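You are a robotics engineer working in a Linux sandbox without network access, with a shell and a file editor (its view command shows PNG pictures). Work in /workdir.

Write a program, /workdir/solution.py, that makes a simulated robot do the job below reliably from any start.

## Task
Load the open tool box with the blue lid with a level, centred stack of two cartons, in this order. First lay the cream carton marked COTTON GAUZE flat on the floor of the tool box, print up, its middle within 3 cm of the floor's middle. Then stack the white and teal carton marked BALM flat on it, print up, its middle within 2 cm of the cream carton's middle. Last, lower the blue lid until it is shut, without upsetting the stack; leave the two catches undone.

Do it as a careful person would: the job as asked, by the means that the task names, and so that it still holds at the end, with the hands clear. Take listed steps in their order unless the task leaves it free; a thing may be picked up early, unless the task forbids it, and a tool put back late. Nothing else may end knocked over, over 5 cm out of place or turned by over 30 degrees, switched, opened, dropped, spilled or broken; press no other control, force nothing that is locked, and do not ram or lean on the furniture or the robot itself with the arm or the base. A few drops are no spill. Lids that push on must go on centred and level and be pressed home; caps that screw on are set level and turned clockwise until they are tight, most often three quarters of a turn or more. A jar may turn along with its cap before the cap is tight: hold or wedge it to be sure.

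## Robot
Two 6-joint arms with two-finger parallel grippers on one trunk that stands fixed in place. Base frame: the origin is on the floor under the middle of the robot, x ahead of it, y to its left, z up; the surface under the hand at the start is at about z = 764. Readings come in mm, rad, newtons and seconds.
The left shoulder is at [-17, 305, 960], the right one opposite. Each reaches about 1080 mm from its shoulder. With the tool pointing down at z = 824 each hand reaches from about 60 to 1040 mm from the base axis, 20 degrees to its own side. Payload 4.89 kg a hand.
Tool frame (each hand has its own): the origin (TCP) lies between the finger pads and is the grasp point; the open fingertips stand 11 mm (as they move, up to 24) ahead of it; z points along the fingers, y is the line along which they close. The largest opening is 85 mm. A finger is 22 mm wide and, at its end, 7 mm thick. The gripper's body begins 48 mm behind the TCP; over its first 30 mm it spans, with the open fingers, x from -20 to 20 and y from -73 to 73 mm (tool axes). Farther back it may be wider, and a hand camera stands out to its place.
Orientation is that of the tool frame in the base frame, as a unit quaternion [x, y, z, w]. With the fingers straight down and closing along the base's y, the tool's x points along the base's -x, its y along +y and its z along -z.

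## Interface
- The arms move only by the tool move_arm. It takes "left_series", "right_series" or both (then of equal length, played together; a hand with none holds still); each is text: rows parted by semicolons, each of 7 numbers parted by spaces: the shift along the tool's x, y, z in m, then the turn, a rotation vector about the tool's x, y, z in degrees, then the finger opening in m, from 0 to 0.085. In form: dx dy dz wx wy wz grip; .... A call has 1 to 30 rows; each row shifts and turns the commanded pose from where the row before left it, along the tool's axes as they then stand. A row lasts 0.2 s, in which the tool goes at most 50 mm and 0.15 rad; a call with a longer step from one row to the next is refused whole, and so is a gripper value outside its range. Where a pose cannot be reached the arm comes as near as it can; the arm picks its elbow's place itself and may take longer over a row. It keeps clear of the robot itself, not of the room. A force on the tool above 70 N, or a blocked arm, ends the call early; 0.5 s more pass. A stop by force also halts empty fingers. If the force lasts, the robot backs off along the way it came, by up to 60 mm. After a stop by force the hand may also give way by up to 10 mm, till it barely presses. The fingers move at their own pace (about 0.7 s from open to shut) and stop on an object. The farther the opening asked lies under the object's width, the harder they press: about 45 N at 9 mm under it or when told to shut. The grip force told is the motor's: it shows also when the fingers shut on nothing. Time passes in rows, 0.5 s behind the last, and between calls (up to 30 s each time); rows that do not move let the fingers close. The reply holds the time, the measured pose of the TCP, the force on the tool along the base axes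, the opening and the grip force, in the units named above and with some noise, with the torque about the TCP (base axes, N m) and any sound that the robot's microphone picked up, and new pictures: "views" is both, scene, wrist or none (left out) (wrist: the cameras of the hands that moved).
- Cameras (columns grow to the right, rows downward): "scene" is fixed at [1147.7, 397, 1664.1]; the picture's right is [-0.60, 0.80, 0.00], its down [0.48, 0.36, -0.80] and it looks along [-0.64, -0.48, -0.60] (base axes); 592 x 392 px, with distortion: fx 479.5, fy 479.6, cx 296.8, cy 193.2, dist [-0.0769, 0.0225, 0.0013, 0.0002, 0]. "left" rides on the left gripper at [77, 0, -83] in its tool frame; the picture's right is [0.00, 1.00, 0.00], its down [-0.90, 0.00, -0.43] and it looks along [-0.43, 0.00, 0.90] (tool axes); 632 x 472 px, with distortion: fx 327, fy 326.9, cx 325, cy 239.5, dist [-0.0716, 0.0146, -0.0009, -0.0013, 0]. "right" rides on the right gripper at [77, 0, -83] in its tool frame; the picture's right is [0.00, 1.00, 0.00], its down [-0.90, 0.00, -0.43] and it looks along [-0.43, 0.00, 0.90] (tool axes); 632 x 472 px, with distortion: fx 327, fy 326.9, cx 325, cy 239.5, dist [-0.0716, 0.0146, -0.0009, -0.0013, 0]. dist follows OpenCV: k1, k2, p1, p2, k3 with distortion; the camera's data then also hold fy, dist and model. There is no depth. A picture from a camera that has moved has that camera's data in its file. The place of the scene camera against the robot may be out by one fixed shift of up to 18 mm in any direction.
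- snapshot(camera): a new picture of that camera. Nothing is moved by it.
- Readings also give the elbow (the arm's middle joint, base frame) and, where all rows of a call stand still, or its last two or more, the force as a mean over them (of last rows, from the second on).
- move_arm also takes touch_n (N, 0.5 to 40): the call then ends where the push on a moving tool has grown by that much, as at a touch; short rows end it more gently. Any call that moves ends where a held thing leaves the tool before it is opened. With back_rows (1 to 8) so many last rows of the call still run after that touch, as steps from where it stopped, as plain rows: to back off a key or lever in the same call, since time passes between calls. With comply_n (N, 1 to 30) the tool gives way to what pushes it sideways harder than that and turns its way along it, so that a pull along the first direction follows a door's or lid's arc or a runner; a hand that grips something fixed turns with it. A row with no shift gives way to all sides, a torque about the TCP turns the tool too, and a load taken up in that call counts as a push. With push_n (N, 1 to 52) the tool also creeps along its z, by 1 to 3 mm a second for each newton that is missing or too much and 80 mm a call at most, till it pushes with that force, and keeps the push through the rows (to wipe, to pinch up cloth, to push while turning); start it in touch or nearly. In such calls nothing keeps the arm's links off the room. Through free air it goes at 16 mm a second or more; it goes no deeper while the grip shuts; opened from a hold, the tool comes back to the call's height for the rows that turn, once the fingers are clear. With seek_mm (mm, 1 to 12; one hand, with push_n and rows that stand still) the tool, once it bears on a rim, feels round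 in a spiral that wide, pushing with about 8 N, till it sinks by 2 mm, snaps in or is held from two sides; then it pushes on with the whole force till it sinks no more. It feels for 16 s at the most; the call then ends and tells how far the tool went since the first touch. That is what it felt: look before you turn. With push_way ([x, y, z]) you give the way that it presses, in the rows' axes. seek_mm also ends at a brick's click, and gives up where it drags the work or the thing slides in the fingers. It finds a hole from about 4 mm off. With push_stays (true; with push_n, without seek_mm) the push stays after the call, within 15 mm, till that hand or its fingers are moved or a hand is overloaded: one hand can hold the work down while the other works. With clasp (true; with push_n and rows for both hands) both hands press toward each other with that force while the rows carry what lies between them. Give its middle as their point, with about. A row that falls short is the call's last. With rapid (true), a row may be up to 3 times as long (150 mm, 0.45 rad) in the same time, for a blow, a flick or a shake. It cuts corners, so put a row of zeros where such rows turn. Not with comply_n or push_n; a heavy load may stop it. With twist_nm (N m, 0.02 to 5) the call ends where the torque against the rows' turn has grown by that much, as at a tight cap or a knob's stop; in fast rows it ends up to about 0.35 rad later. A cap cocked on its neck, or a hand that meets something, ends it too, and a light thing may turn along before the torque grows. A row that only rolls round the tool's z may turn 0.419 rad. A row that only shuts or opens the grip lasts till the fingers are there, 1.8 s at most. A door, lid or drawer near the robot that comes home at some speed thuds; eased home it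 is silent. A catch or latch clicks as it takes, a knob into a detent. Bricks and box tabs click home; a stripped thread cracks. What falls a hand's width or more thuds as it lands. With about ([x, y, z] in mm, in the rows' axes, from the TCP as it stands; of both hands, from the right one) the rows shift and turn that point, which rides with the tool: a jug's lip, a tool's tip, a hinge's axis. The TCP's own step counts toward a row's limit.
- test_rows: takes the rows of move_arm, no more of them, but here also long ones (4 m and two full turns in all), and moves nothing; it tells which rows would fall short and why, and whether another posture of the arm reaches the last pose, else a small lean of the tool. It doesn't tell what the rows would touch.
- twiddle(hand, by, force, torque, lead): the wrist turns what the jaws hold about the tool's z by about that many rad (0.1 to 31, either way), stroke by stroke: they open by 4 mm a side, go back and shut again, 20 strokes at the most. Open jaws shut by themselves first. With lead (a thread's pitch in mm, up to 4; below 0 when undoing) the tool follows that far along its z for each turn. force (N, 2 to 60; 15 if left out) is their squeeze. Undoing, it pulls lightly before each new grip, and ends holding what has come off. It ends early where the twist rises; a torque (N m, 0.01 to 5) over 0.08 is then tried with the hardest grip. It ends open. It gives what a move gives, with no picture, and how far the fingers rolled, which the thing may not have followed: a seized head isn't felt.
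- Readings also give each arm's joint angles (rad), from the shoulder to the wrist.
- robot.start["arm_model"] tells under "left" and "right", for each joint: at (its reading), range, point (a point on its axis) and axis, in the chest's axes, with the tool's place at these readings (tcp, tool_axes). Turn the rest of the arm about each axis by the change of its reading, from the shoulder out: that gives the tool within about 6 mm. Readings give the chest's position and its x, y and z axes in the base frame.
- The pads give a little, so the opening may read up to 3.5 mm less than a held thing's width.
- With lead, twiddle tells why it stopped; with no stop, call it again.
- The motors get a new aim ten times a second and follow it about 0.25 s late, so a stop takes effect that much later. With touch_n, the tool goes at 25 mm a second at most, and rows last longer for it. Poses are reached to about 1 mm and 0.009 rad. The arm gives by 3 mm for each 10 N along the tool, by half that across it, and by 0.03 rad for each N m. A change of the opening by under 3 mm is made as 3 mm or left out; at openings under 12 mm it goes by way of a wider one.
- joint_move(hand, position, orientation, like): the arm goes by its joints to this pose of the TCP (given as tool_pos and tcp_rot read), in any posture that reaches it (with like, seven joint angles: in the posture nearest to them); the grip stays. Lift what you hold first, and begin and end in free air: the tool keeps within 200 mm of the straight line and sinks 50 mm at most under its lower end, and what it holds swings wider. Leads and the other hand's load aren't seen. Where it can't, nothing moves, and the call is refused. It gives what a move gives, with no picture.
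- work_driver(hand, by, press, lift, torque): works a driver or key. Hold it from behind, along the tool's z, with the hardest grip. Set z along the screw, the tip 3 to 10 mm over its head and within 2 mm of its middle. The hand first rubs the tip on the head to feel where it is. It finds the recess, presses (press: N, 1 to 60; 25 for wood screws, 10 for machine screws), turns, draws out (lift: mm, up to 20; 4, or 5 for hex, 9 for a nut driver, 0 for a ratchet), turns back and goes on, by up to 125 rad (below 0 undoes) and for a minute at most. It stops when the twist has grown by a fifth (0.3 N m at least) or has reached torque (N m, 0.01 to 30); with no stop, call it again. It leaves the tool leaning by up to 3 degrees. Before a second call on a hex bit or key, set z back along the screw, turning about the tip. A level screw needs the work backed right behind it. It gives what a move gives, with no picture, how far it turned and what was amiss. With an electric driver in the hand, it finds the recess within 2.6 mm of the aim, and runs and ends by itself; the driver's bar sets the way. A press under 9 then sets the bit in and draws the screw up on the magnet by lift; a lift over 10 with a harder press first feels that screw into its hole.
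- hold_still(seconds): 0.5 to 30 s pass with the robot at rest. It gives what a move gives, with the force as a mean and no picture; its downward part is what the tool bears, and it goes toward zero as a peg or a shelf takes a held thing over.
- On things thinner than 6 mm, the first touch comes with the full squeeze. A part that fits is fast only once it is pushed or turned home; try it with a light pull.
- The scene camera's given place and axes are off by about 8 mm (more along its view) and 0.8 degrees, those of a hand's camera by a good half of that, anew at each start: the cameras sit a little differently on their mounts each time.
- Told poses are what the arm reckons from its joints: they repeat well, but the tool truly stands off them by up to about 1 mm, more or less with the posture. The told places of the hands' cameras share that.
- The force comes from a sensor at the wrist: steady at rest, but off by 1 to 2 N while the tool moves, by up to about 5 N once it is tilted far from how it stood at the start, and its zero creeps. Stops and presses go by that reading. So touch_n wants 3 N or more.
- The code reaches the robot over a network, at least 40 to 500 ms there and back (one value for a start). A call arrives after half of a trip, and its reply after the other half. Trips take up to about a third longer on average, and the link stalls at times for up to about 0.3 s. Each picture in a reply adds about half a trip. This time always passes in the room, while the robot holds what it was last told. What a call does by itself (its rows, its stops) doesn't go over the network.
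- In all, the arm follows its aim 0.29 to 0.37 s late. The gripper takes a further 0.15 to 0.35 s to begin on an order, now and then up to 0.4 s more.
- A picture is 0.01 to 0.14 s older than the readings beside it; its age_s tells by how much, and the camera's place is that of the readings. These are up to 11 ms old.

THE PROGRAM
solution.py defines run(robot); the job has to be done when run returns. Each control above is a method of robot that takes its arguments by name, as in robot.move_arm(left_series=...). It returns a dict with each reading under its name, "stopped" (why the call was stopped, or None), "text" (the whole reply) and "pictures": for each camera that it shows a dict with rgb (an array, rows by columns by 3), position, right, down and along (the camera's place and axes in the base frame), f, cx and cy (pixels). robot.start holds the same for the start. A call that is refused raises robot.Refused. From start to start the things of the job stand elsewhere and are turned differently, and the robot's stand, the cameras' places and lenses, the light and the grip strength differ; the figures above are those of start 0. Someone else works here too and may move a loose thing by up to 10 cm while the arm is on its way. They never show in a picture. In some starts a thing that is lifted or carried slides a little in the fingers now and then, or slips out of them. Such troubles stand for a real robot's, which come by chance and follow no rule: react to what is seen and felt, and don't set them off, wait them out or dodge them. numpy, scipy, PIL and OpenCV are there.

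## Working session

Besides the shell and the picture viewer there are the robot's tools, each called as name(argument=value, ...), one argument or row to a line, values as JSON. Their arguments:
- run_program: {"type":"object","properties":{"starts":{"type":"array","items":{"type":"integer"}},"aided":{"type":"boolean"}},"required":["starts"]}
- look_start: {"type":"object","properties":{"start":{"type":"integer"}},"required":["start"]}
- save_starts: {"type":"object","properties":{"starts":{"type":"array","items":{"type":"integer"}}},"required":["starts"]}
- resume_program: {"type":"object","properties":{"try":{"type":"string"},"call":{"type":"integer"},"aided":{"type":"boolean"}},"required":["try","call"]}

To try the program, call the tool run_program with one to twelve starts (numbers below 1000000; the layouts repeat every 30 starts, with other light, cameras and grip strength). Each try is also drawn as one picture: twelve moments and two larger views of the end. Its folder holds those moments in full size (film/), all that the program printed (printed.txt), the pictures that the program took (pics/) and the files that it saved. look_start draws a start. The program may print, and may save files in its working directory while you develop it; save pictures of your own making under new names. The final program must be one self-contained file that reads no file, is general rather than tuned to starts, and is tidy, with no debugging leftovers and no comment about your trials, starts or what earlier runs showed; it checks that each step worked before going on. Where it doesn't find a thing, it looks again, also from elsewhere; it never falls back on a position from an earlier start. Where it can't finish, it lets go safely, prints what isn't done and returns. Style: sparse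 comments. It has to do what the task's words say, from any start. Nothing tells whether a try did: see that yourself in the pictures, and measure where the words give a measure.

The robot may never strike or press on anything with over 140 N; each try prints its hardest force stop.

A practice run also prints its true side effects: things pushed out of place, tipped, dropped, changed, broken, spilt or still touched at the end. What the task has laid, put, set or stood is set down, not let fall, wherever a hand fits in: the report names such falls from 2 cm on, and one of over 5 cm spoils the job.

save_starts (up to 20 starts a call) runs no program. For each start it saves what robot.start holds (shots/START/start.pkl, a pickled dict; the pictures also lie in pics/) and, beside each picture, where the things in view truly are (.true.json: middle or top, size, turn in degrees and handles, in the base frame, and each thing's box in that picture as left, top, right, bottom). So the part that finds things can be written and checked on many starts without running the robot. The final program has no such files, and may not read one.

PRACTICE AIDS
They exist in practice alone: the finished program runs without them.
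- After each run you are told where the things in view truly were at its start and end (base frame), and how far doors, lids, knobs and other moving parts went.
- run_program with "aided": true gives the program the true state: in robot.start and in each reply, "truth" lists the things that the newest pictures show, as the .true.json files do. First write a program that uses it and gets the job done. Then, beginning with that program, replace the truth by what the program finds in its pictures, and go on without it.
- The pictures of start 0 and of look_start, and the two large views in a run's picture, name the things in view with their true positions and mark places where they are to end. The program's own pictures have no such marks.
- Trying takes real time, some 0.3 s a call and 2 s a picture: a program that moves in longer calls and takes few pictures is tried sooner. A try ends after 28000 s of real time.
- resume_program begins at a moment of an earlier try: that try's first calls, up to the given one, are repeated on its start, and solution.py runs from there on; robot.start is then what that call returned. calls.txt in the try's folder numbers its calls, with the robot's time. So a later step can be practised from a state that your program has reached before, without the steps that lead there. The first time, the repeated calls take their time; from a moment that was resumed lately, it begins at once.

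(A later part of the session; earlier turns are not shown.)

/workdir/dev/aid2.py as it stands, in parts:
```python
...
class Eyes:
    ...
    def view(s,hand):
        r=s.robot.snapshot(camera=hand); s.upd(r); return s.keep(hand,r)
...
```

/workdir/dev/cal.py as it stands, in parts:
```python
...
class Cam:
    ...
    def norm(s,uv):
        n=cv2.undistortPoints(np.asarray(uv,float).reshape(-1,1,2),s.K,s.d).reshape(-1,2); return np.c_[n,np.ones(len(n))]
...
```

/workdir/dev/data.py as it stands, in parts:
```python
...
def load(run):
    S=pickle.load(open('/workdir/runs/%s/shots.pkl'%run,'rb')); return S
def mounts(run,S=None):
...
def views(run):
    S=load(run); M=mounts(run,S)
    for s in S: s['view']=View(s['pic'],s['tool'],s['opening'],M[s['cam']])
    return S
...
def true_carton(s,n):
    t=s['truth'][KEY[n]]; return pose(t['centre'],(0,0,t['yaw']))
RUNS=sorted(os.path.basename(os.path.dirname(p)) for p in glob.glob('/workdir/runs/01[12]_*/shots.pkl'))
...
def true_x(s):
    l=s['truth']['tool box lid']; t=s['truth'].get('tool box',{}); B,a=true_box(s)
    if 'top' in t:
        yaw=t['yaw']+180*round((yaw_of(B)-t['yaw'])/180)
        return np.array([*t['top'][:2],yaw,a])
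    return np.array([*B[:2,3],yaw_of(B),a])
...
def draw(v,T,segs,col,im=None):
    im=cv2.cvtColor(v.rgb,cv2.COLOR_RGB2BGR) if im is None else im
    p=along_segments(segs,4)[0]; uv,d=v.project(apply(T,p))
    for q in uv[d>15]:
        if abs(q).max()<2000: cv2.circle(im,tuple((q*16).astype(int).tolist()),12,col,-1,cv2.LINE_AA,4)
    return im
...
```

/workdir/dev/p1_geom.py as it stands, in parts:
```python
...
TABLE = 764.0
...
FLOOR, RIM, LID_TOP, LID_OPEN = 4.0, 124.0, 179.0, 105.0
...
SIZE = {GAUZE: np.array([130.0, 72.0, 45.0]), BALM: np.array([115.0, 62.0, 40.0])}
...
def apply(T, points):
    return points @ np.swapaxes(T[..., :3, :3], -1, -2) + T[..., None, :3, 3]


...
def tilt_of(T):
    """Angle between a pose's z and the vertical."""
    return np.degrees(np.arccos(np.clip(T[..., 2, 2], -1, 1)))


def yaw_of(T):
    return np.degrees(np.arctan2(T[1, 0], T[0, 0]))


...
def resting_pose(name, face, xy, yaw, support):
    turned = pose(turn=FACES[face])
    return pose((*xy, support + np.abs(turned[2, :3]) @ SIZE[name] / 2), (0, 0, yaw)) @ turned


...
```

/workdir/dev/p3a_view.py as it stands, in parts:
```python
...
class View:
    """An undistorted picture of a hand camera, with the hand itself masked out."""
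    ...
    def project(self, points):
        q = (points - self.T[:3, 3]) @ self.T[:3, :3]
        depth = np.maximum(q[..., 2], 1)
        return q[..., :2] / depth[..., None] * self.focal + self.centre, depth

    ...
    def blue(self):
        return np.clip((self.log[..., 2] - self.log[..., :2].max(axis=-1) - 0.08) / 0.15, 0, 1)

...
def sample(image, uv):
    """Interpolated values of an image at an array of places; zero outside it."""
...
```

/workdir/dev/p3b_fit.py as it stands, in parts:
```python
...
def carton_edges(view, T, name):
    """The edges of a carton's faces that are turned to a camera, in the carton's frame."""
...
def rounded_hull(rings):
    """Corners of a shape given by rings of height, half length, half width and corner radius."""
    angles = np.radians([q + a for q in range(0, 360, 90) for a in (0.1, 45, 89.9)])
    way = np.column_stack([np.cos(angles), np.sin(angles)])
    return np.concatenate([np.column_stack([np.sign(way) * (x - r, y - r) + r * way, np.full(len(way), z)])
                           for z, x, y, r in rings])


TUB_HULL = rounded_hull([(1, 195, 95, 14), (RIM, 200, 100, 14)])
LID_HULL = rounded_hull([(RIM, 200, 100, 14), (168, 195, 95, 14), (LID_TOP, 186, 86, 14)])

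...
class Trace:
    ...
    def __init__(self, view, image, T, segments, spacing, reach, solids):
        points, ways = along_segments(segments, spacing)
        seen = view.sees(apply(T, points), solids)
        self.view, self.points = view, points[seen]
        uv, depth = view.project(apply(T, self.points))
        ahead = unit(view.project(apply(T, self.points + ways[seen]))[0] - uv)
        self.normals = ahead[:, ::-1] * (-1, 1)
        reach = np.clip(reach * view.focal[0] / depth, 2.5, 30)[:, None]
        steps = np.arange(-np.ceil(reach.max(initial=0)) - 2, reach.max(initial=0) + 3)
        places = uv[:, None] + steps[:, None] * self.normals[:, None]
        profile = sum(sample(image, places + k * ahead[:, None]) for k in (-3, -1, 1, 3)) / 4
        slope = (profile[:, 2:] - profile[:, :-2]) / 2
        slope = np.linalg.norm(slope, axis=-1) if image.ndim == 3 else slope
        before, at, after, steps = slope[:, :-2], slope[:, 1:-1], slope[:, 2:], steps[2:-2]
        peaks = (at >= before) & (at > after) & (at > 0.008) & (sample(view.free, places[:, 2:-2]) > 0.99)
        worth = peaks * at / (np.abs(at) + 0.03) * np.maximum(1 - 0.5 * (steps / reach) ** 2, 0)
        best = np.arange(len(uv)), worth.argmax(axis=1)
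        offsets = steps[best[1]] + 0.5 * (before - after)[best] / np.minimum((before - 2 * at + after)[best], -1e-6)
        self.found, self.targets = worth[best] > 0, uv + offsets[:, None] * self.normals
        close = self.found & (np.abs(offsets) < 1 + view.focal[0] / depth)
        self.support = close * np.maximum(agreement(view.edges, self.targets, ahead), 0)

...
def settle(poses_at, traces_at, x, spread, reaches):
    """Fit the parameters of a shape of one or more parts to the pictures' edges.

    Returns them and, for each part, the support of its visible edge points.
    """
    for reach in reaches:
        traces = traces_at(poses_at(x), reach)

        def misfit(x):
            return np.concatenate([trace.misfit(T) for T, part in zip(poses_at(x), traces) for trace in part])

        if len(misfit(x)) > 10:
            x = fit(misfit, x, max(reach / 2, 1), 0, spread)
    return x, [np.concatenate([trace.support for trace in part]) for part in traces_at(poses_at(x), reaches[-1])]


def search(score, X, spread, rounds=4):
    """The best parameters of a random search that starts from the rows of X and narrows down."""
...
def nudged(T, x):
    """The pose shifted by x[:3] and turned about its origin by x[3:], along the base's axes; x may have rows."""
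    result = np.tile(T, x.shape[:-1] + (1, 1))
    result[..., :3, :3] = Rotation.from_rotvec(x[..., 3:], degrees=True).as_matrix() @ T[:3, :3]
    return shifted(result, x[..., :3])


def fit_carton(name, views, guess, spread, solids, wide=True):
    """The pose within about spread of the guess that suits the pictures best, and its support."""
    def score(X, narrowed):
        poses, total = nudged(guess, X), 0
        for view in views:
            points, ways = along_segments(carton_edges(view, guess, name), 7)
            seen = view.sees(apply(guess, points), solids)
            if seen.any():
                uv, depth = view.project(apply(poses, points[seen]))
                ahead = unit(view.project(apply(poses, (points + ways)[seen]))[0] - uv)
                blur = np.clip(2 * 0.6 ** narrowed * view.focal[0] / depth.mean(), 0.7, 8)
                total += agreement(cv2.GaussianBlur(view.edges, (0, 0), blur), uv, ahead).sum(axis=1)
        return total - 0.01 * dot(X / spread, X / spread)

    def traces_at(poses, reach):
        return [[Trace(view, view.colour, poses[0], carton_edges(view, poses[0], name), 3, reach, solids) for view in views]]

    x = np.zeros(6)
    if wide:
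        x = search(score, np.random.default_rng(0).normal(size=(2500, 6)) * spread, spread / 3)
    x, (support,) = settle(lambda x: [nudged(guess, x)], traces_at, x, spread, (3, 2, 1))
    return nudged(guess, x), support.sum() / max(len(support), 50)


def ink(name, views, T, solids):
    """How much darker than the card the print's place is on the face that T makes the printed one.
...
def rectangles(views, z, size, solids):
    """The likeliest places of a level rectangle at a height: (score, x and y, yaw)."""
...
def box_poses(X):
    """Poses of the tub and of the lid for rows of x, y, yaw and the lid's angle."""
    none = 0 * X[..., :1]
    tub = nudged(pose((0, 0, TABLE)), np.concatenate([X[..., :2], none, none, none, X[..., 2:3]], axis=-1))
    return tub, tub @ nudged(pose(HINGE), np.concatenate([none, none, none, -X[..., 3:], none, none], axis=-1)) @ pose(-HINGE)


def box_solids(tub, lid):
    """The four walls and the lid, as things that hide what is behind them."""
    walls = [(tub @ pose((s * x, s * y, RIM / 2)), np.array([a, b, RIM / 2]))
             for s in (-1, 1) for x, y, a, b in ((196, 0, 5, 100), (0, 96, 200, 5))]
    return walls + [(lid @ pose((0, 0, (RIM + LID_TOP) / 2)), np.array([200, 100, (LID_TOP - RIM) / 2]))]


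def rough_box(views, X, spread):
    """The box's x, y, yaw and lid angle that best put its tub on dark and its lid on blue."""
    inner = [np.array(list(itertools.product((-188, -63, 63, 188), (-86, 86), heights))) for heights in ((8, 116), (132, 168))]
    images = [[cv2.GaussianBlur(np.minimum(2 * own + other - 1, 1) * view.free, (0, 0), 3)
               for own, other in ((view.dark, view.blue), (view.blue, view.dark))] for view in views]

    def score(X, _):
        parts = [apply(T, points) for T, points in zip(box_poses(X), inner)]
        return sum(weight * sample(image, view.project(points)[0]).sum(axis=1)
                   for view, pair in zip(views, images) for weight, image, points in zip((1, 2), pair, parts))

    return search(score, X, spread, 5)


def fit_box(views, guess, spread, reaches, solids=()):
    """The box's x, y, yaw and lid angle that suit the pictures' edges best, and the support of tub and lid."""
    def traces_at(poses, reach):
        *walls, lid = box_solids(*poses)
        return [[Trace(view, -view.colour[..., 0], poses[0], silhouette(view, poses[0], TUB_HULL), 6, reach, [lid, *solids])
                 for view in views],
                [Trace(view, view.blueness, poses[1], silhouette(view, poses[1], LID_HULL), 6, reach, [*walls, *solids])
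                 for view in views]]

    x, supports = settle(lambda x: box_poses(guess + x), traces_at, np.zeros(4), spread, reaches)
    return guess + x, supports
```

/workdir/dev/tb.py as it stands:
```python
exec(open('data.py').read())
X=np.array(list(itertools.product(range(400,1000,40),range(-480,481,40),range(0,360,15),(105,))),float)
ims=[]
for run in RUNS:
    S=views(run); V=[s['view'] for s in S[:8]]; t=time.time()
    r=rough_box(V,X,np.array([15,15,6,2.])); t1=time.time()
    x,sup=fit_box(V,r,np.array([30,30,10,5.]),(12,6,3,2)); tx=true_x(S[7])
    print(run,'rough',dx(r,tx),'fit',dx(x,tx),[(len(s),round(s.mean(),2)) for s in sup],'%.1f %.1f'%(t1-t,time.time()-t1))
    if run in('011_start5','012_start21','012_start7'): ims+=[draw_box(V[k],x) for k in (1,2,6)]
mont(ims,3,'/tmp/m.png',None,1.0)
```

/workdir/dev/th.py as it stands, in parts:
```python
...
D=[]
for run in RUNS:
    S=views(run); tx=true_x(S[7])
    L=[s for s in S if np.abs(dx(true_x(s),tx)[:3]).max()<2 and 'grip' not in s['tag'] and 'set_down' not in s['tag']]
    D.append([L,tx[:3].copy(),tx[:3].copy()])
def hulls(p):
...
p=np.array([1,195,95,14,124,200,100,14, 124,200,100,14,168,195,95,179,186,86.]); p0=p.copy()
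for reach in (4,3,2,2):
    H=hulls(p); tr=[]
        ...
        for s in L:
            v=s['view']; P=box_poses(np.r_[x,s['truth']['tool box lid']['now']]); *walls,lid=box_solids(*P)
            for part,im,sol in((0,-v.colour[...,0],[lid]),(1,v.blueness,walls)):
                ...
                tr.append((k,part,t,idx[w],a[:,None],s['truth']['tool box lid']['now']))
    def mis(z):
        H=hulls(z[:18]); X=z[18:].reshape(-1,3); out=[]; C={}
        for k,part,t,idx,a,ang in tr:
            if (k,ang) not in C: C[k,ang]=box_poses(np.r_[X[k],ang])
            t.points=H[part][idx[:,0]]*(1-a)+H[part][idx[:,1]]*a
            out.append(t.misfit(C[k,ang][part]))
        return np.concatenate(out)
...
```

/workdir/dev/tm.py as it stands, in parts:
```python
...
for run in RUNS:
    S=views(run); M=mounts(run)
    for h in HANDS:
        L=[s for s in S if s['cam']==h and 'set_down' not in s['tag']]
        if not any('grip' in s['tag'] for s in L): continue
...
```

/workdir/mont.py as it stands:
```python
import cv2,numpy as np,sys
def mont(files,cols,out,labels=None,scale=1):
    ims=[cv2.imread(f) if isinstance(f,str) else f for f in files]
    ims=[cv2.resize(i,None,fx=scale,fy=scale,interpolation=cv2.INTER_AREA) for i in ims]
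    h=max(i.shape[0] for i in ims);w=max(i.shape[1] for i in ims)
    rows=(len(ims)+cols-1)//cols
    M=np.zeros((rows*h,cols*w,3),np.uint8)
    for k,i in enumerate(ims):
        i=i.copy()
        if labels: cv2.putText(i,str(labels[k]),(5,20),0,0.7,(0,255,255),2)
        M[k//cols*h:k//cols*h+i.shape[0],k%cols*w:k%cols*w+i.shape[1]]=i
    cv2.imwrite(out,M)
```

```bash
cd /workdir/dev && free -m | head -2 && python3 - <<'E'
s=open('th.py').read()
s=s.replace("S=views(run); tx","S=load(run); tx").replace("    D.append(","    M=mounts(run)\n    for s in L: s['mount']=M[s['cam']]\n    D.append(")
s=s.replace("v=s['view']; P","v=View(s['pic'],s['tool'],s['opening'],s['mount']); P")
s=s.replace("    def mis(z):","            for key in('rgb','log','free','frame','colour','edges','blueness'): v.__dict__.pop(key,None)\n    def mis(z):")
s=s.replace("for reach in (4,3,2,2)","for reach in (4,3,2)")
open('th.py','w').write(s)
E
time timeout 500 python3 th.py
```

```text
               total        used        free      shared  buff/cache   available
Mem:            3984         270        3812          13          50        3713
[ -0.4 191.8  93.4   6.9 122.4 197.7 101.    9.6 123.8 198.6 102.3  11.4 170.6 195.6  98.8 177.8 189.8  93.2] 0.7212167375210348
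[ -1.6 190.7  92.3   2.6 122.5 197.2 101.    8.7 123.9 198.3 102.8  10.9 170.7 195.7 100.3 177.3 190.4  94.7] 0.6901973224939968
[ -2.  190.4  92.2   1.6 122.6 197.  100.9   8.7 123.9 198.2 102.8  10.7 170.8 195.6 100.4 177.3 190.5  94.8] 0.7023482558180932
[[-0.16  0.59  0.08  0.69 -0.04  0.21 -0.95  1.43  0.25 -0.06 -0.25 -1.66  0.29 -0.42]
 [ 0.07 -0.3  -0.51 -0.3  -0.14  0.43  0.26 -0.73 -0.67  1.24 -0.55 -0.68 -1.29 -0.11]
 [ 0.05  0.34 -0.13  0.16  0.46 -0.14 -0.55 -0.25 -0.35  0.01 -0.18 -0.1  -0.18  0.33]]
real	1m44.892s
user	1m16.846s
sys	0m5.772s
```

```bash
cd /workdir/dev && python3 - <<'E'
s=open('p3b_fit.py').read()
s=s.replace("rounded_hull([(1, 195, 95, 14), (RIM, 200, 100, 14)])","rounded_hull([(0, 191.5, 93, 7), (123, 197, 101, 9)])")
s=s.replace("rounded_hull([(RIM, 200, 100, 14), (168, 195, 95, 14), (LID_TOP, 186, 86, 14)])","rounded_hull([(RIM, 198.3, 102.8, 11), (171, 195.6, 100.3, 11), (177.5, 190.5, 94.7, 11)])")
i=s.index('def rough_box'); j=s.index('def fit_box')
s=s[:i]+'''def rough_box(views, X, spread):
    """The box's x, y, yaw and lid angle that best put its tub on dark and its lid, and no more, on blue."""
    def frame(x, y, heights):
        return np.array(list(itertools.product(np.linspace(-x, x, 4), (-y, y), heights)))

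    points = frame(185, 86, (8, 116)), frame(188, 92, (132, 168)), frame(215, 118, (112, 190))
    images = [[cv2.GaussianBlur(image * view.free, (0, 0), 3) for image in
               (2 * view.dark + view.blue - 1, 2 * (2 * view.blue + view.dark - 1), -2 * view.blue)] for view in views]

    def score(X, _):
        tub, lid = box_poses(X)
        parts = [apply(T, p) for T, p in zip((tub, lid, lid), points)]
        return sum(sample(image, view.project(p)[0]).sum(axis=1) for view, own in zip(views, images) for image, p in zip(own, parts))

    return search(score, X, spread, 5)


'''+s[j:]
s=s.replace("2.5, 30)","2.5, 40)")
s=s.replace("((196, 0, 5, 100), (0, 96, 200, 5))]","((193, 0, 4, 101), (0, 96, 197, 5))]").replace("np.array([200, 100, (LID_TOP - RIM) / 2]))]","np.array([199, 103, (LID_TOP - RIM) / 2]))]")
open('p3b_fit.py','w').write(s)
E
sed -i 's/(12,6,3,2)/(20,10,5,3,2)/' tb.py && python3 tb.py
```

```text
011_start0 rough [ 4.12 -2.72 -1.21 -5.73] fit [-0.51 -0.29  0.04 -0.35] [(1593, np.float64(0.64)), (674, np.float64(0.93))] 0.5 0.4
011_start12 rough [ 8.53  0.7  -0.54 -2.39] fit [ 0.69 -0.44  0.39  0.01] [(1677, np.float64(0.69)), (1068, np.float64(0.94))] 0.5 0.6
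011_start2 rough [ 6.61 -3.3   0.2  -1.94] fit [-0.15 -0.64 -0.16 -0.4 ] [(1584, np.float64(0.77)), (943, np.float64(0.91))] 0.6 0.4
011_start5 rough [21.3  -2.76  0.13  6.56] fit [-0.17 -0.01  0.14 -0.5 ] [(641, np.float64(0.82)), (1483, np.float64(0.74))] 0.5 0.5
012_start1 rough [ 8.55 -3.08  0.02 -1.17] fit [-0.42 -0.66  0.4  -0.24] [(1472, np.float64(0.74)), (887, np.float64(0.93))] 0.6 0.4
012_start10 rough [ 7.85 -1.22  0.88 -1.39] fit [ 0.35  0.61 -0.04  0.25] [(1600, np.float64(0.69)), (936, np.float64(0.93))] 0.6 0.4
012_start18 rough [ 2.48  1.51 -0.27 -0.18] fit [-1.09 -0.29 -0.61 -0.45] [(1282, np.float64(0.81)), (822, np.float64(0.87))] 0.6 0.5
012_start19 rough [ 5.93 -1.85 -1.06 -2.4 ] fit [ 1.59 -0.76 -0.46 -0.07] [(1384, np.float64(0.7)), (1110, np.float64(0.82))] 0.7 0.5
012_start20 rough [ 5.76  1.29 -0.85  0.64] fit [-0.   -1.11 -0.31 -0.35] [(1592, np.float64(0.73)), (1069, np.float64(0.86))] 0.5 0.7
012_start21 rough [ 7.22 -0.55  1.1  -2.91] fit [0.04 1.78 0.11 0.01] [(1645, np.float64(0.75)), (1089, np.float64(0.89))] 0.5 0.4
012_start26 rough [-2.54 -2.37  0.43  6.59] fit [-0.82 -0.62 -0.19  1.34] [(1691, np.float64(0.77)), (740, np.float64(0.84))] 0.8 0.5
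012_start27 rough [ 1.7  -0.32  0.26 -0.48] fit [-2.36 -1.74 -0.18 -0.95] [(1264, np.float64(0.82)), (595, np.float64(0.91))] 0.5 0.4
012_start3 rough [ 9.84 -4.29 -0.93 -1.03] fit [ 0.28 -2.07 -0.31 -0.51] [(1512, np.float64(0.63)), (1133, np.float64(0.79))] 0.5 0.5
012_start7 rough [ 7.36 -4.66  0.21 -3.44] fit [-0.76 -0.15  0.35 -0.19] [(1477, np.float64(0.75)), (943, np.float64(0.86))] 0.6 0.5
```

```bash
cd /workdir/dev && cat > tc.py <<'E'
exec(open('data.py').read())
REST=np.array([6,6,2,0.5,0.5,4])
for run in RUNS:
    S=views(run); V=[s['view'] for s in S[:8]]; t=time.time()
    solids=box_solids(*box_poses(true_x(S[7])))
    for n in SIZE:
        t=time.time(); out=[]; tr=true_carton(S[7],n)
        R=rectangles(V,TABLE+SIZE[n][2],SIZE[n][:2],solids); t1=time.time()
        for sc,xy,yaw in R[:4]:
            T,sup=fit_carton(n,V,resting_pose(n,'print',xy,yaw,TABLE),REST,solids,False)
            k=ink(n,V,T,solids)
            out.append('%.2f/%.2f/%.2f'%(sc,sup,-9 if k is None else k))
            if len(out)==1: e=np.r_[(T-tr)[:3,3],(yaw_of(T)-yaw_of(tr)+90)%180-90,tilt_of(T)]
        print(run,n[:4],e.round(1),*out,'%.1f %.1f'%(t1-t,time.time()-t1))
E
python3 tc.py
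```

```text
011_start0 gauz [ 0.1  0.7 -0.2  0.1  0.1] 0.82/0.89/0.23 0.56/0.47/0.10 0.48/0.37/0.01 0.46/0.41/0.00 2.1 0.6
011_start0 balm [ 0.   1.  -0.6  0.2  0.3] 0.82/0.79/0.73 0.57/0.36/0.11 0.54/0.41/0.09 0.52/0.38/0.23 2.0 0.4
011_start12 gauz [ 0.7 -0.1  0.5  0.2  0.2] 0.81/0.84/0.25 0.61/0.36/0.00 0.58/0.31/-0.02 0.50/0.22/-0.00 1.9 0.6
011_start12 balm [ 0.5 -0.3  0.2  0.2  0.1] 0.86/0.84/0.78 0.63/0.40/0.08 0.57/0.27/0.16 0.49/0.46/0.20 1.8 0.4
011_start2 gauz [0.4 0.1 0.6 0.1 0.4] 0.83/0.77/0.26 0.58/0.65/0.16 0.53/0.31/-0.11 0.50/0.46/0.04 2.0 0.7
011_start2 balm [ 0.7  0.1  0.1 -0.   0.1] 0.84/0.82/0.72 0.58/0.40/0.13 0.55/0.40/0.08 0.51/0.46/0.09 2.0 0.4
011_start5 gauz [ 0.9 -0.3  0.6  0.2  0.4] 0.82/0.83/0.29 0.59/0.42/0.09 0.51/0.27/0.01 0.47/0.38/0.09 1.8 0.7
011_start5 balm [ 1.3 -0.8 -0.3 -0.   0.2] 0.85/0.85/0.74 0.54/0.30/0.12 0.53/0.39/0.22 0.50/0.35/0.09 1.9 0.4
012_start1 gauz [ 0.4 -0.6 -1.2 -0.1  0. ] 0.79/0.79/0.26 0.52/0.40/0.14 0.49/0.28/-0.10 0.43/0.28/0.08 2.0 0.7
012_start1 balm [ 0.8 -1.1 -1.5 -0.   0.2] 0.82/0.83/0.67 0.56/0.36/0.14 0.51/0.35/0.10 0.48/0.40/0.24 1.9 0.5
012_start10 gauz [ 0.8  0.3 -0.4  0.   0.4] 0.83/0.76/0.23 0.55/0.38/0.08 0.52/0.27/-0.00 0.50/0.41/-0.01 1.9 0.6
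012_start10 balm [ 0.9  0.4 -0.9  0.1  0.2] 0.83/0.85/0.75 0.61/0.42/0.11 0.58/0.40/0.03 0.55/0.45/0.03 2.0 0.3
012_start18 gauz [-0.3  0.2  0.5  0.   0.1] 0.82/0.74/0.28 0.59/0.36/-0.01 0.53/0.29/-0.10 0.46/0.43/0.10 1.9 0.7
012_start18 balm [ 0.1 -0.2  0.  -0.   0.1] 0.86/0.85/0.65 0.58/0.38/0.14 0.54/0.33/0.09 0.50/0.36/0.08 1.9 0.4
012_start19 gauz [ 1.8 -0.5 -0.4 -0.   0.1] 0.81/0.87/0.26 0.64/0.40/0.07 0.50/0.27/0.02 0.45/0.25/0.01 2.0 0.6
012_start19 balm [ 1.6  0.7 -1.1  0.1  0.1] 0.87/0.85/0.73 0.53/0.27/0.13 0.53/0.36/0.11 0.49/0.41/0.20 1.9 0.4
012_start20 gauz [ 0.7 -0.   0.5  0.2  0.2] 0.83/0.82/0.25 0.60/0.30/0.03 0.50/0.30/-0.08 0.44/0.34/0.02 1.9 0.6
012_start20 balm [ 1.3 -1.2  0.   0.1  0.1] 0.86/0.81/0.73 0.57/0.40/0.15 0.53/0.40/0.01 0.51/0.35/0.26 1.9 0.4
012_start21 gauz [0.3 1.4 0.7 0.1 0.1] 0.84/0.85/0.23 0.56/0.42/0.11 0.53/0.30/-0.09 0.51/0.35/0.00 2.0 0.6
012_start21 balm [ 0.3  1.3 -0.   0.2  0.2] 0.85/0.83/0.77 0.63/0.47/0.15 0.58/0.50/0.06 0.53/0.43/0.05 1.9 0.4
012_start26 gauz [ 0.2 -0.7  0.3  0.   0.1] 0.85/0.74/0.26 0.60/0.42/0.09 0.51/0.30/-0.11 0.43/0.50/0.21 1.9 0.7
012_start26 balm [ 0.6 -1.6  0.6  0.1  0.2] 0.86/0.83/0.80 0.55/0.35/0.06 0.52/0.36/0.09 0.50/0.32/0.11 2.0 0.4
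012_start27 gauz [-1.8 -1.  -0.2  0.   0.2] 0.83/0.82/0.23 0.58/0.44/0.11 0.50/0.31/0.04 0.50/0.25/-0.08 2.1 0.7
012_start27 balm [-2.  -0.9 -1.2  0.3  0.3] 0.84/0.85/0.76 0.59/0.43/0.19 0.51/0.38/0.07 0.50/0.38/0.08 2.0 0.4
012_start3 gauz [ 0.9 -1.3  1.6 -0.1  0.3] 0.81/0.75/0.25 0.51/0.53/0.01 0.48/0.24/0.03 0.48/0.37/-0.03 1.9 0.7
012_start3 balm [ 2.1 -2.6  1.1 -0.7  0.3] 0.78/0.75/0.79 0.56/0.29/0.11 0.53/0.46/-0.02 0.51/0.36/0.05 1.9 0.4
012_start7 gauz [-0.4  0.8 -0.1 -0.1  0.4] 0.85/0.82/0.21 0.57/0.55/-0.13 0.53/0.29/0.14 0.44/0.35/-0.00 2.1 0.6
012_start7 balm [-0.   0.6 -0.9  0.2  0.1] 0.85/0.81/0.79 0.60/0.37/0.16 0.53/0.30/0.12 0.48/0.34/0.08 2.0 0.4
```

```bash
cd /workdir/dev && python3 - <<'E'
s=open('p3b_fit.py').read()
s=s.replace("""        self.view, self.points = view, points[seen]
""","""        self.view, self.points, self.ways = view, points[seen], ways[seen]
""").replace("self.points + ways[seen]))","self.points + self.ways))")
s=s.replace('''    Returns them and, for each part, the support of its visible edge points.
''','''    Returns them and the last traces of each part.
''')
s=s.replace("    return x, [np.concatenate([trace.support for trace in part]) for part in traces_at(poses_at(x), reaches[-1])]","    return x, traces_at(poses_at(x), reaches[-1])")
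s=s.replace('''    x, (support,) = settle(lambda x: [nudged(guess, x)], traces_at, x, spread, (3, 2, 1))
    return nudged(guess, x), support.sum() / max(len(support), 50)
''','''    x, (traces,) = settle(lambda x: [nudged(guess, x)], traces_at, x, spread, (3, 2, 1))
    counts = sum(np.abs(trace.ways).sum(axis=0) for trace in traces)
    supports = sum(trace.support @ np.abs(trace.ways) for trace in traces) / np.maximum(counts, 14)
    return nudged(guess, x), supports[np.argsort(counts)[1:]].min()
''')
s=s.replace("""    x, supports = settle(lambda x: box_poses(guess + x), traces_at, np.zeros(4), spread, reaches)
    return guess + x, supports
""","""    x, traces = settle(lambda x: box_poses(guess + x), traces_at, np.zeros(4), spread, reaches)
    return guess + x, [np.concatenate([trace.support for trace in part]) for part in traces]
""")
open('p3b_fit.py','w').write(s)
E
python3 tc.py | cut -c1-120
cat > tt.py <<'E'
exec(open('data.py').read())
REST=np.array([6,6,2,0.5,0.5,4]); HELD=np.array([3,3,12,2.5,2.5,2.5])
rng=np.random.default_rng(1)
for run in RUNS:
    S=views(run); out=[]
    for i,s in enumerate(S):
        if not ('confirm' in s['tag'] or 'set_down' in s['tag']): continue
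        v=s['view']; d={n:np.linalg.norm(true_carton(s,n)[:3,3]-s['tool'][:3,3]) for n in SIZE}; n=min(d,key=d.get); o=max(d,key=d.get)
        tr=true_carton(s,n); held='set_down' in s['tag']
        solids=box_solids(*box_poses(true_x(s)))+[(true_carton(s,o),SIZE[o]/2)]
        g=nudged(tr,np.array([2,2,10,1,1,1]if held else [5,5,0.5,0,0,2])*rng.normal(size=6)); t=time.time()
        T,sup=fit_carton(n,[v],g,HELD if held else REST,solids); k=ink(n,[v],T,solids)
        e=np.r_[(T-tr)[:3,3],(yaw_of(T)-yaw_of(tr)+90)%180-90,tilt_of(T)]
        bad=np.abs(e).max()>2.5 or sup<0.6 or k is None or k<0.1
        if bad: out.append('\n   %d %s %s %s %s sup %.2f ink %s'%(i,n[:4],s['tag'][-16:],round(d[n]),e.round(1),sup,k and round(float(k),2)))
        else: out.insert(0,'%.1f/%.2f'%(np.abs(e).max(),sup))
    print(run,*out,'t %.1f'%(time.time()-t))
E
python3 tt.py
```

```text
011_start0 gauz [ 0.1  0.7 -0.2  0.1  0.1] 0.82/0.93/0.23 0.56/0.30/0.10 0.48/0.30/0.01 0.46/0.48/0.00 2.2 0.6
011_start0 balm [ 0.   1.  -0.6  0.2  0.3] 0.82/0.84/0.73 0.57/0.38/0.11 0.54/0.41/0.09 0.52/0.40/0.23 2.0 0.5
011_start12 gauz [ 0.7 -0.1  0.5  0.2  0.2] 0.81/0.87/0.25 0.61/0.30/0.00 0.58/0.31/-0.02 0.50/0.14/-0.00 1.8 0.6
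011_start12 balm [ 0.5 -0.3  0.2  0.2  0.1] 0.86/0.85/0.78 0.63/0.46/0.08 0.57/0.16/0.16 0.49/0.44/0.20 1.9 0.4
011_start2 gauz [0.4 0.1 0.6 0.1 0.4] 0.83/0.78/0.26 0.58/0.61/0.16 0.53/0.35/-0.11 0.50/0.30/0.04 2.0 0.6
011_start2 balm [ 0.7  0.1  0.1 -0.   0.1] 0.84/0.82/0.72 0.58/0.46/0.13 0.55/0.31/0.08 0.51/0.46/0.09 2.0 0.4
011_start5 gauz [ 0.9 -0.3  0.6  0.2  0.4] 0.82/0.85/0.29 0.59/0.26/0.09 0.51/0.29/0.01 0.47/0.29/0.09 1.9 0.7
011_start5 balm [ 1.3 -0.8 -0.3 -0.   0.2] 0.85/0.82/0.74 0.54/0.25/0.12 0.53/0.44/0.22 0.50/0.31/0.09 1.9 0.4
012_start1 gauz [ 0.4 -0.6 -1.2 -0.1  0. ] 0.79/0.81/0.26 0.52/0.35/0.14 0.49/0.31/-0.10 0.43/0.25/0.08 1.9 0.6
012_start1 balm [ 0.8 -1.1 -1.5 -0.   0.2] 0.82/0.80/0.67 0.56/0.41/0.14 0.51/0.32/0.10 0.48/0.43/0.24 1.8 0.4
012_start10 gauz [ 0.8  0.3 -0.4  0.   0.4] 0.83/0.79/0.23 0.55/0.31/0.08 0.52/0.25/-0.00 0.50/0.42/-0.01 1.9 0.6
012_start10 balm [ 0.9  0.4 -0.9  0.1  0.2] 0.83/0.85/0.75 0.61/0.48/0.11 0.58/0.44/0.03 0.55/0.46/0.03 1.8 0.4
012_start18 gauz [-0.3  0.2  0.5  0.   0.1] 0.82/0.78/0.28 0.59/0.34/-0.01 0.53/0.30/-0.10 0.46/0.39/0.10 1.9 0.7
012_start18 balm [ 0.1 -0.2  0.  -0.   0.1] 0.86/0.90/0.65 0.58/0.44/0.14 0.54/0.30/0.09 0.50/0.38/0.08 1.8 0.4
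012_start19 gauz [ 1.8 -0.5 -0.4 -0.   0.1] 0.81/0.82/0.26 0.64/0.36/0.07 0.50/0.29/0.02 0.45/0.13/0.01 1.8 0.6
012_start19 balm [ 1.6  0.7 -1.1  0.1  0.1] 0.87/0.89/0.73 0.53/0.20/0.13 0.53/0.41/0.11 0.49/0.42/0.20 1.9 0.4
012_start20 gauz [ 0.7 -0.   0.5  0.2  0.2] 0.83/0.84/0.25 0.60/0.32/0.03 0.50/0.34/-0.08 0.44/0.21/0.02 1.9 0.6
012_start20 balm [ 1.3 -1.2  0.   0.1  0.1] 0.86/0.86/0.73 0.57/0.44/0.15 0.53/0.26/0.01 0.51/0.31/0.26 1.9 0.4
012_start21 gauz [0.3 1.4 0.7 0.1 0.1] 0.84/0.83/0.23 0.56/0.34/0.11 0.53/0.34/-0.09 0.51/0.31/0.00 2.0 0.6
012_start21 balm [ 0.3  1.3 -0.   0.2  0.2] 0.85/0.81/0.77 0.63/0.45/0.15 0.58/0.55/0.06 0.53/0.36/0.05 1.9 0.4
012_start26 gauz [ 0.2 -0.7  0.3  0.   0.1] 0.85/0.81/0.26 0.60/0.32/0.09 0.51/0.31/-0.11 0.43/0.39/0.21 2.1 0.7
012_start26 balm [ 0.6 -1.6  0.6  0.1  0.2] 0.86/0.85/0.80 0.55/0.37/0.06 0.52/0.36/0.09 0.50/0.20/0.11 2.0 0.4
012_start27 gauz [-1.8 -1.  -0.2  0.   0.2] 0.83/0.89/0.23 0.58/0.31/0.11 0.50/0.30/0.04 0.50/0.28/-0.08 2.0 0.7
012_start27 balm [-2.  -0.9 -1.2  0.3  0.3] 0.84/0.90/0.76 0.59/0.42/0.19 0.51/0.28/0.07 0.50/0.30/0.08 2.0 0.5
012_start3 gauz [ 0.9 -1.3  1.6 -0.1  0.3] 0.81/0.79/0.25 0.51/0.54/0.01 0.48/0.22/0.03 0.48/0.36/-0.03 1.9 0.7
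012_start3 balm [ 2.1 -2.6  1.1 -0.7  0.3] 0.78/0.75/0.79 0.56/0.20/0.11 0.53/0.39/-0.02 0.51/0.26/0.05 2.0 0.5
012_start7 gauz [-0.4  0.8 -0.1 -0.1  0.4] 0.85/0.87/0.21 0.57/0.42/-0.13 0.53/0.26/0.14 0.44/0.28/-0.00 2.0 0.7
012_start7 balm [-0.   0.6 -0.9  0.2  0.1] 0.85/0.90/0.79 0.60/0.43/0.16 0.53/0.16/0.12 0.48/0.26/0.08 1.9 0.4
011_start0 1.0/0.97 2.1/0.99 0.7/0.99 0.6/0.98 0.5/0.97 1.2/0.99 0.4/0.96 0.8/0.98 
   11 gauz transfer/confirm 178 [-0.1  1.1  1.1  0.1  0.1] sup 0.99 ink 0.09 t 0.1
011_start12 0.4/0.93 1.0/0.71 1.3/0.92 1.6/0.95 0.4/0.98 1.2/0.97 0.8/0.88 0.7/0.91 1.2/0.79 1.3/0.87 t 0.1
011_start2 1.1/0.95 1.3/0.88 1.6/0.91 1.5/0.93 0.5/0.99 2.0/0.81 2.0/0.77 1.1/0.92 t 0.1
011_start5 1.1/0.94 2.0/0.98 1.3/0.95 1.2/0.98 1.0/0.91 0.8/0.91 1.3/0.92 
   14 gauz ransfer/set_down 5 [ 0.3  0.6 -2.8 -0.   1. ] sup 0.97 ink 0.32 
   15 gauz transfer/confirm 178 [0.2 0.9 2.1 0.  0.2] sup 0.98 ink 0.1 t 0.1
012_start1 1.3/0.81 2.0/0.98 1.9/0.77 1.7/0.96 1.5/0.74 1.5/0.96 1.6/0.92 1.6/0.96 1.4/0.89 1.2/0.89 
   10 gauz ransfer/set_down 7 [ 0.6  0.8 -2.5 -0.1  0.2] sup 0.96 ink 0.36 
   11 gauz transfer/confirm 178 [ 1.3  0.6 -1.1  0.3  0.1] sup 0.99 ink 0.09 t 0.1
012_start10 1.1/0.87 1.5/0.83 1.2/0.91 2.2/0.98 1.6/0.96 1.2/0.82 1.2/0.88 
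   15 balm transfer/confirm 135 [-8.1  3.5  2.4 -0.2  0.9] sup 0.67 ink 0.8 t 0.1
012_start18 1.2/0.97 1.1/0.93 1.7/0.98 1.4/0.98 1.2/0.99 1.6/0.99 1.7/0.94 1.5/0.91 t 0.1
012_start19 2.4/0.94 2.5/0.71 1.5/0.72 1.7/0.93 1.8/0.87 2.5/0.98 1.0/0.98 
   9 gauz fer/grip/confirm 3 [ 0.6 -3.7  0.2 -0.   0.3] sup 0.87 ink -0.01 
   10 gauz ransfer/set_down 3 [ 0.  -2.5  5.8  0.4  0.3] sup 0.91 ink 0.09 t 0.1
012_start20 0.9/0.96 1.7/0.92 1.3/0.97 1.3/0.96 1.0/0.98 2.2/0.94 1.0/0.92 1.4/0.89 
   13 gauz fer/grip/confirm 2 [ 0.5  6.4 -0.4 -0.   0.1] sup 0.73 ink 0.32 t 0.1
012_start21 1.0/0.97 1.9/0.92 1.6/0.95 1.6/0.95 1.9/0.74 1.8/0.81 1.6/0.94 
   11 gauz transfer/confirm 178 [ 0.4 -0.6  2.2 -0.1  0.7] sup 0.97 ink 0.1 t 0.1
012_start26 1.1/0.89 t 0.1
012_start27 1.9/0.98 2.4/0.99 1.3/0.97 1.0/0.97 1.1/0.97 2.1/0.99 0.7/0.95 1.1/0.98 0.7/0.96 1.2/0.98 
   16 gauz transfer/confirm 187 [-2.7 -1.3  1.1  0.2  0.1] sup 0.98 ink 0.21 
   18 balm fer/grip/confirm 52 [-0.6 -0.7 -1.4 -0.4  0.1] sup 0.95 ink None t 0.1
012_start3 1.0/0.93 1.6/0.91 1.7/0.94 2.5/0.84 2.1/0.87 
   9 gauz fer/grip/confirm 14 [ 0.5 -2.   1.9 -0.2  0.2] sup 0.77 ink 0.07 
   11 gauz transfer/confirm 178 [ 0.7 -0.8  2.6 -0.1  0.5] sup 0.97 ink 0.13 
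   15 balm transfer/confirm 135 [-8.   0.1  3.5  0.2  0.7] sup 0.66 ink 0.73 t 0.1
012_start7 0.8/0.95 1.1/0.93 1.1/0.94 0.6/0.98 1.6/0.95 1.1/0.91 0.8/0.89 
   14 balm ransfer/set_down 8 [-0.2 -0.7 -2.6  0.   0.2] sup 0.70 ink 0.77 t 0.1
```

```bash
cd /workdir/dev && cat > v3.py <<'E'
exec(open('data.py').read())
REST=np.array([6,6,2,0.5,0.5,4]); HELD=np.array([3,3,12,2.5,2.5,2.5])
ims=[]
for run,i in [('012_start10',15),('012_start19',9),('012_start19',10),('012_start20',13),('012_start3',9),('012_start27',18)]:
    s=load(run)[i]; v=View(s['pic'],s['tool'],s['opening'],mounts(run)[s['cam']])
    d={n:np.linalg.norm(true_carton(s,n)[:3,3]-s['tool'][:3,3]) for n in SIZE}; n=min(d,key=d.get)
    tr=true_carton(s,n); ims.append(draw(v,tr,carton_edges(v,tr,n),(0,0,255)))
mont(ims,3,'/tmp/m.png',None,1.0)
E
python3 v3.py
```

```text
(no output)
```

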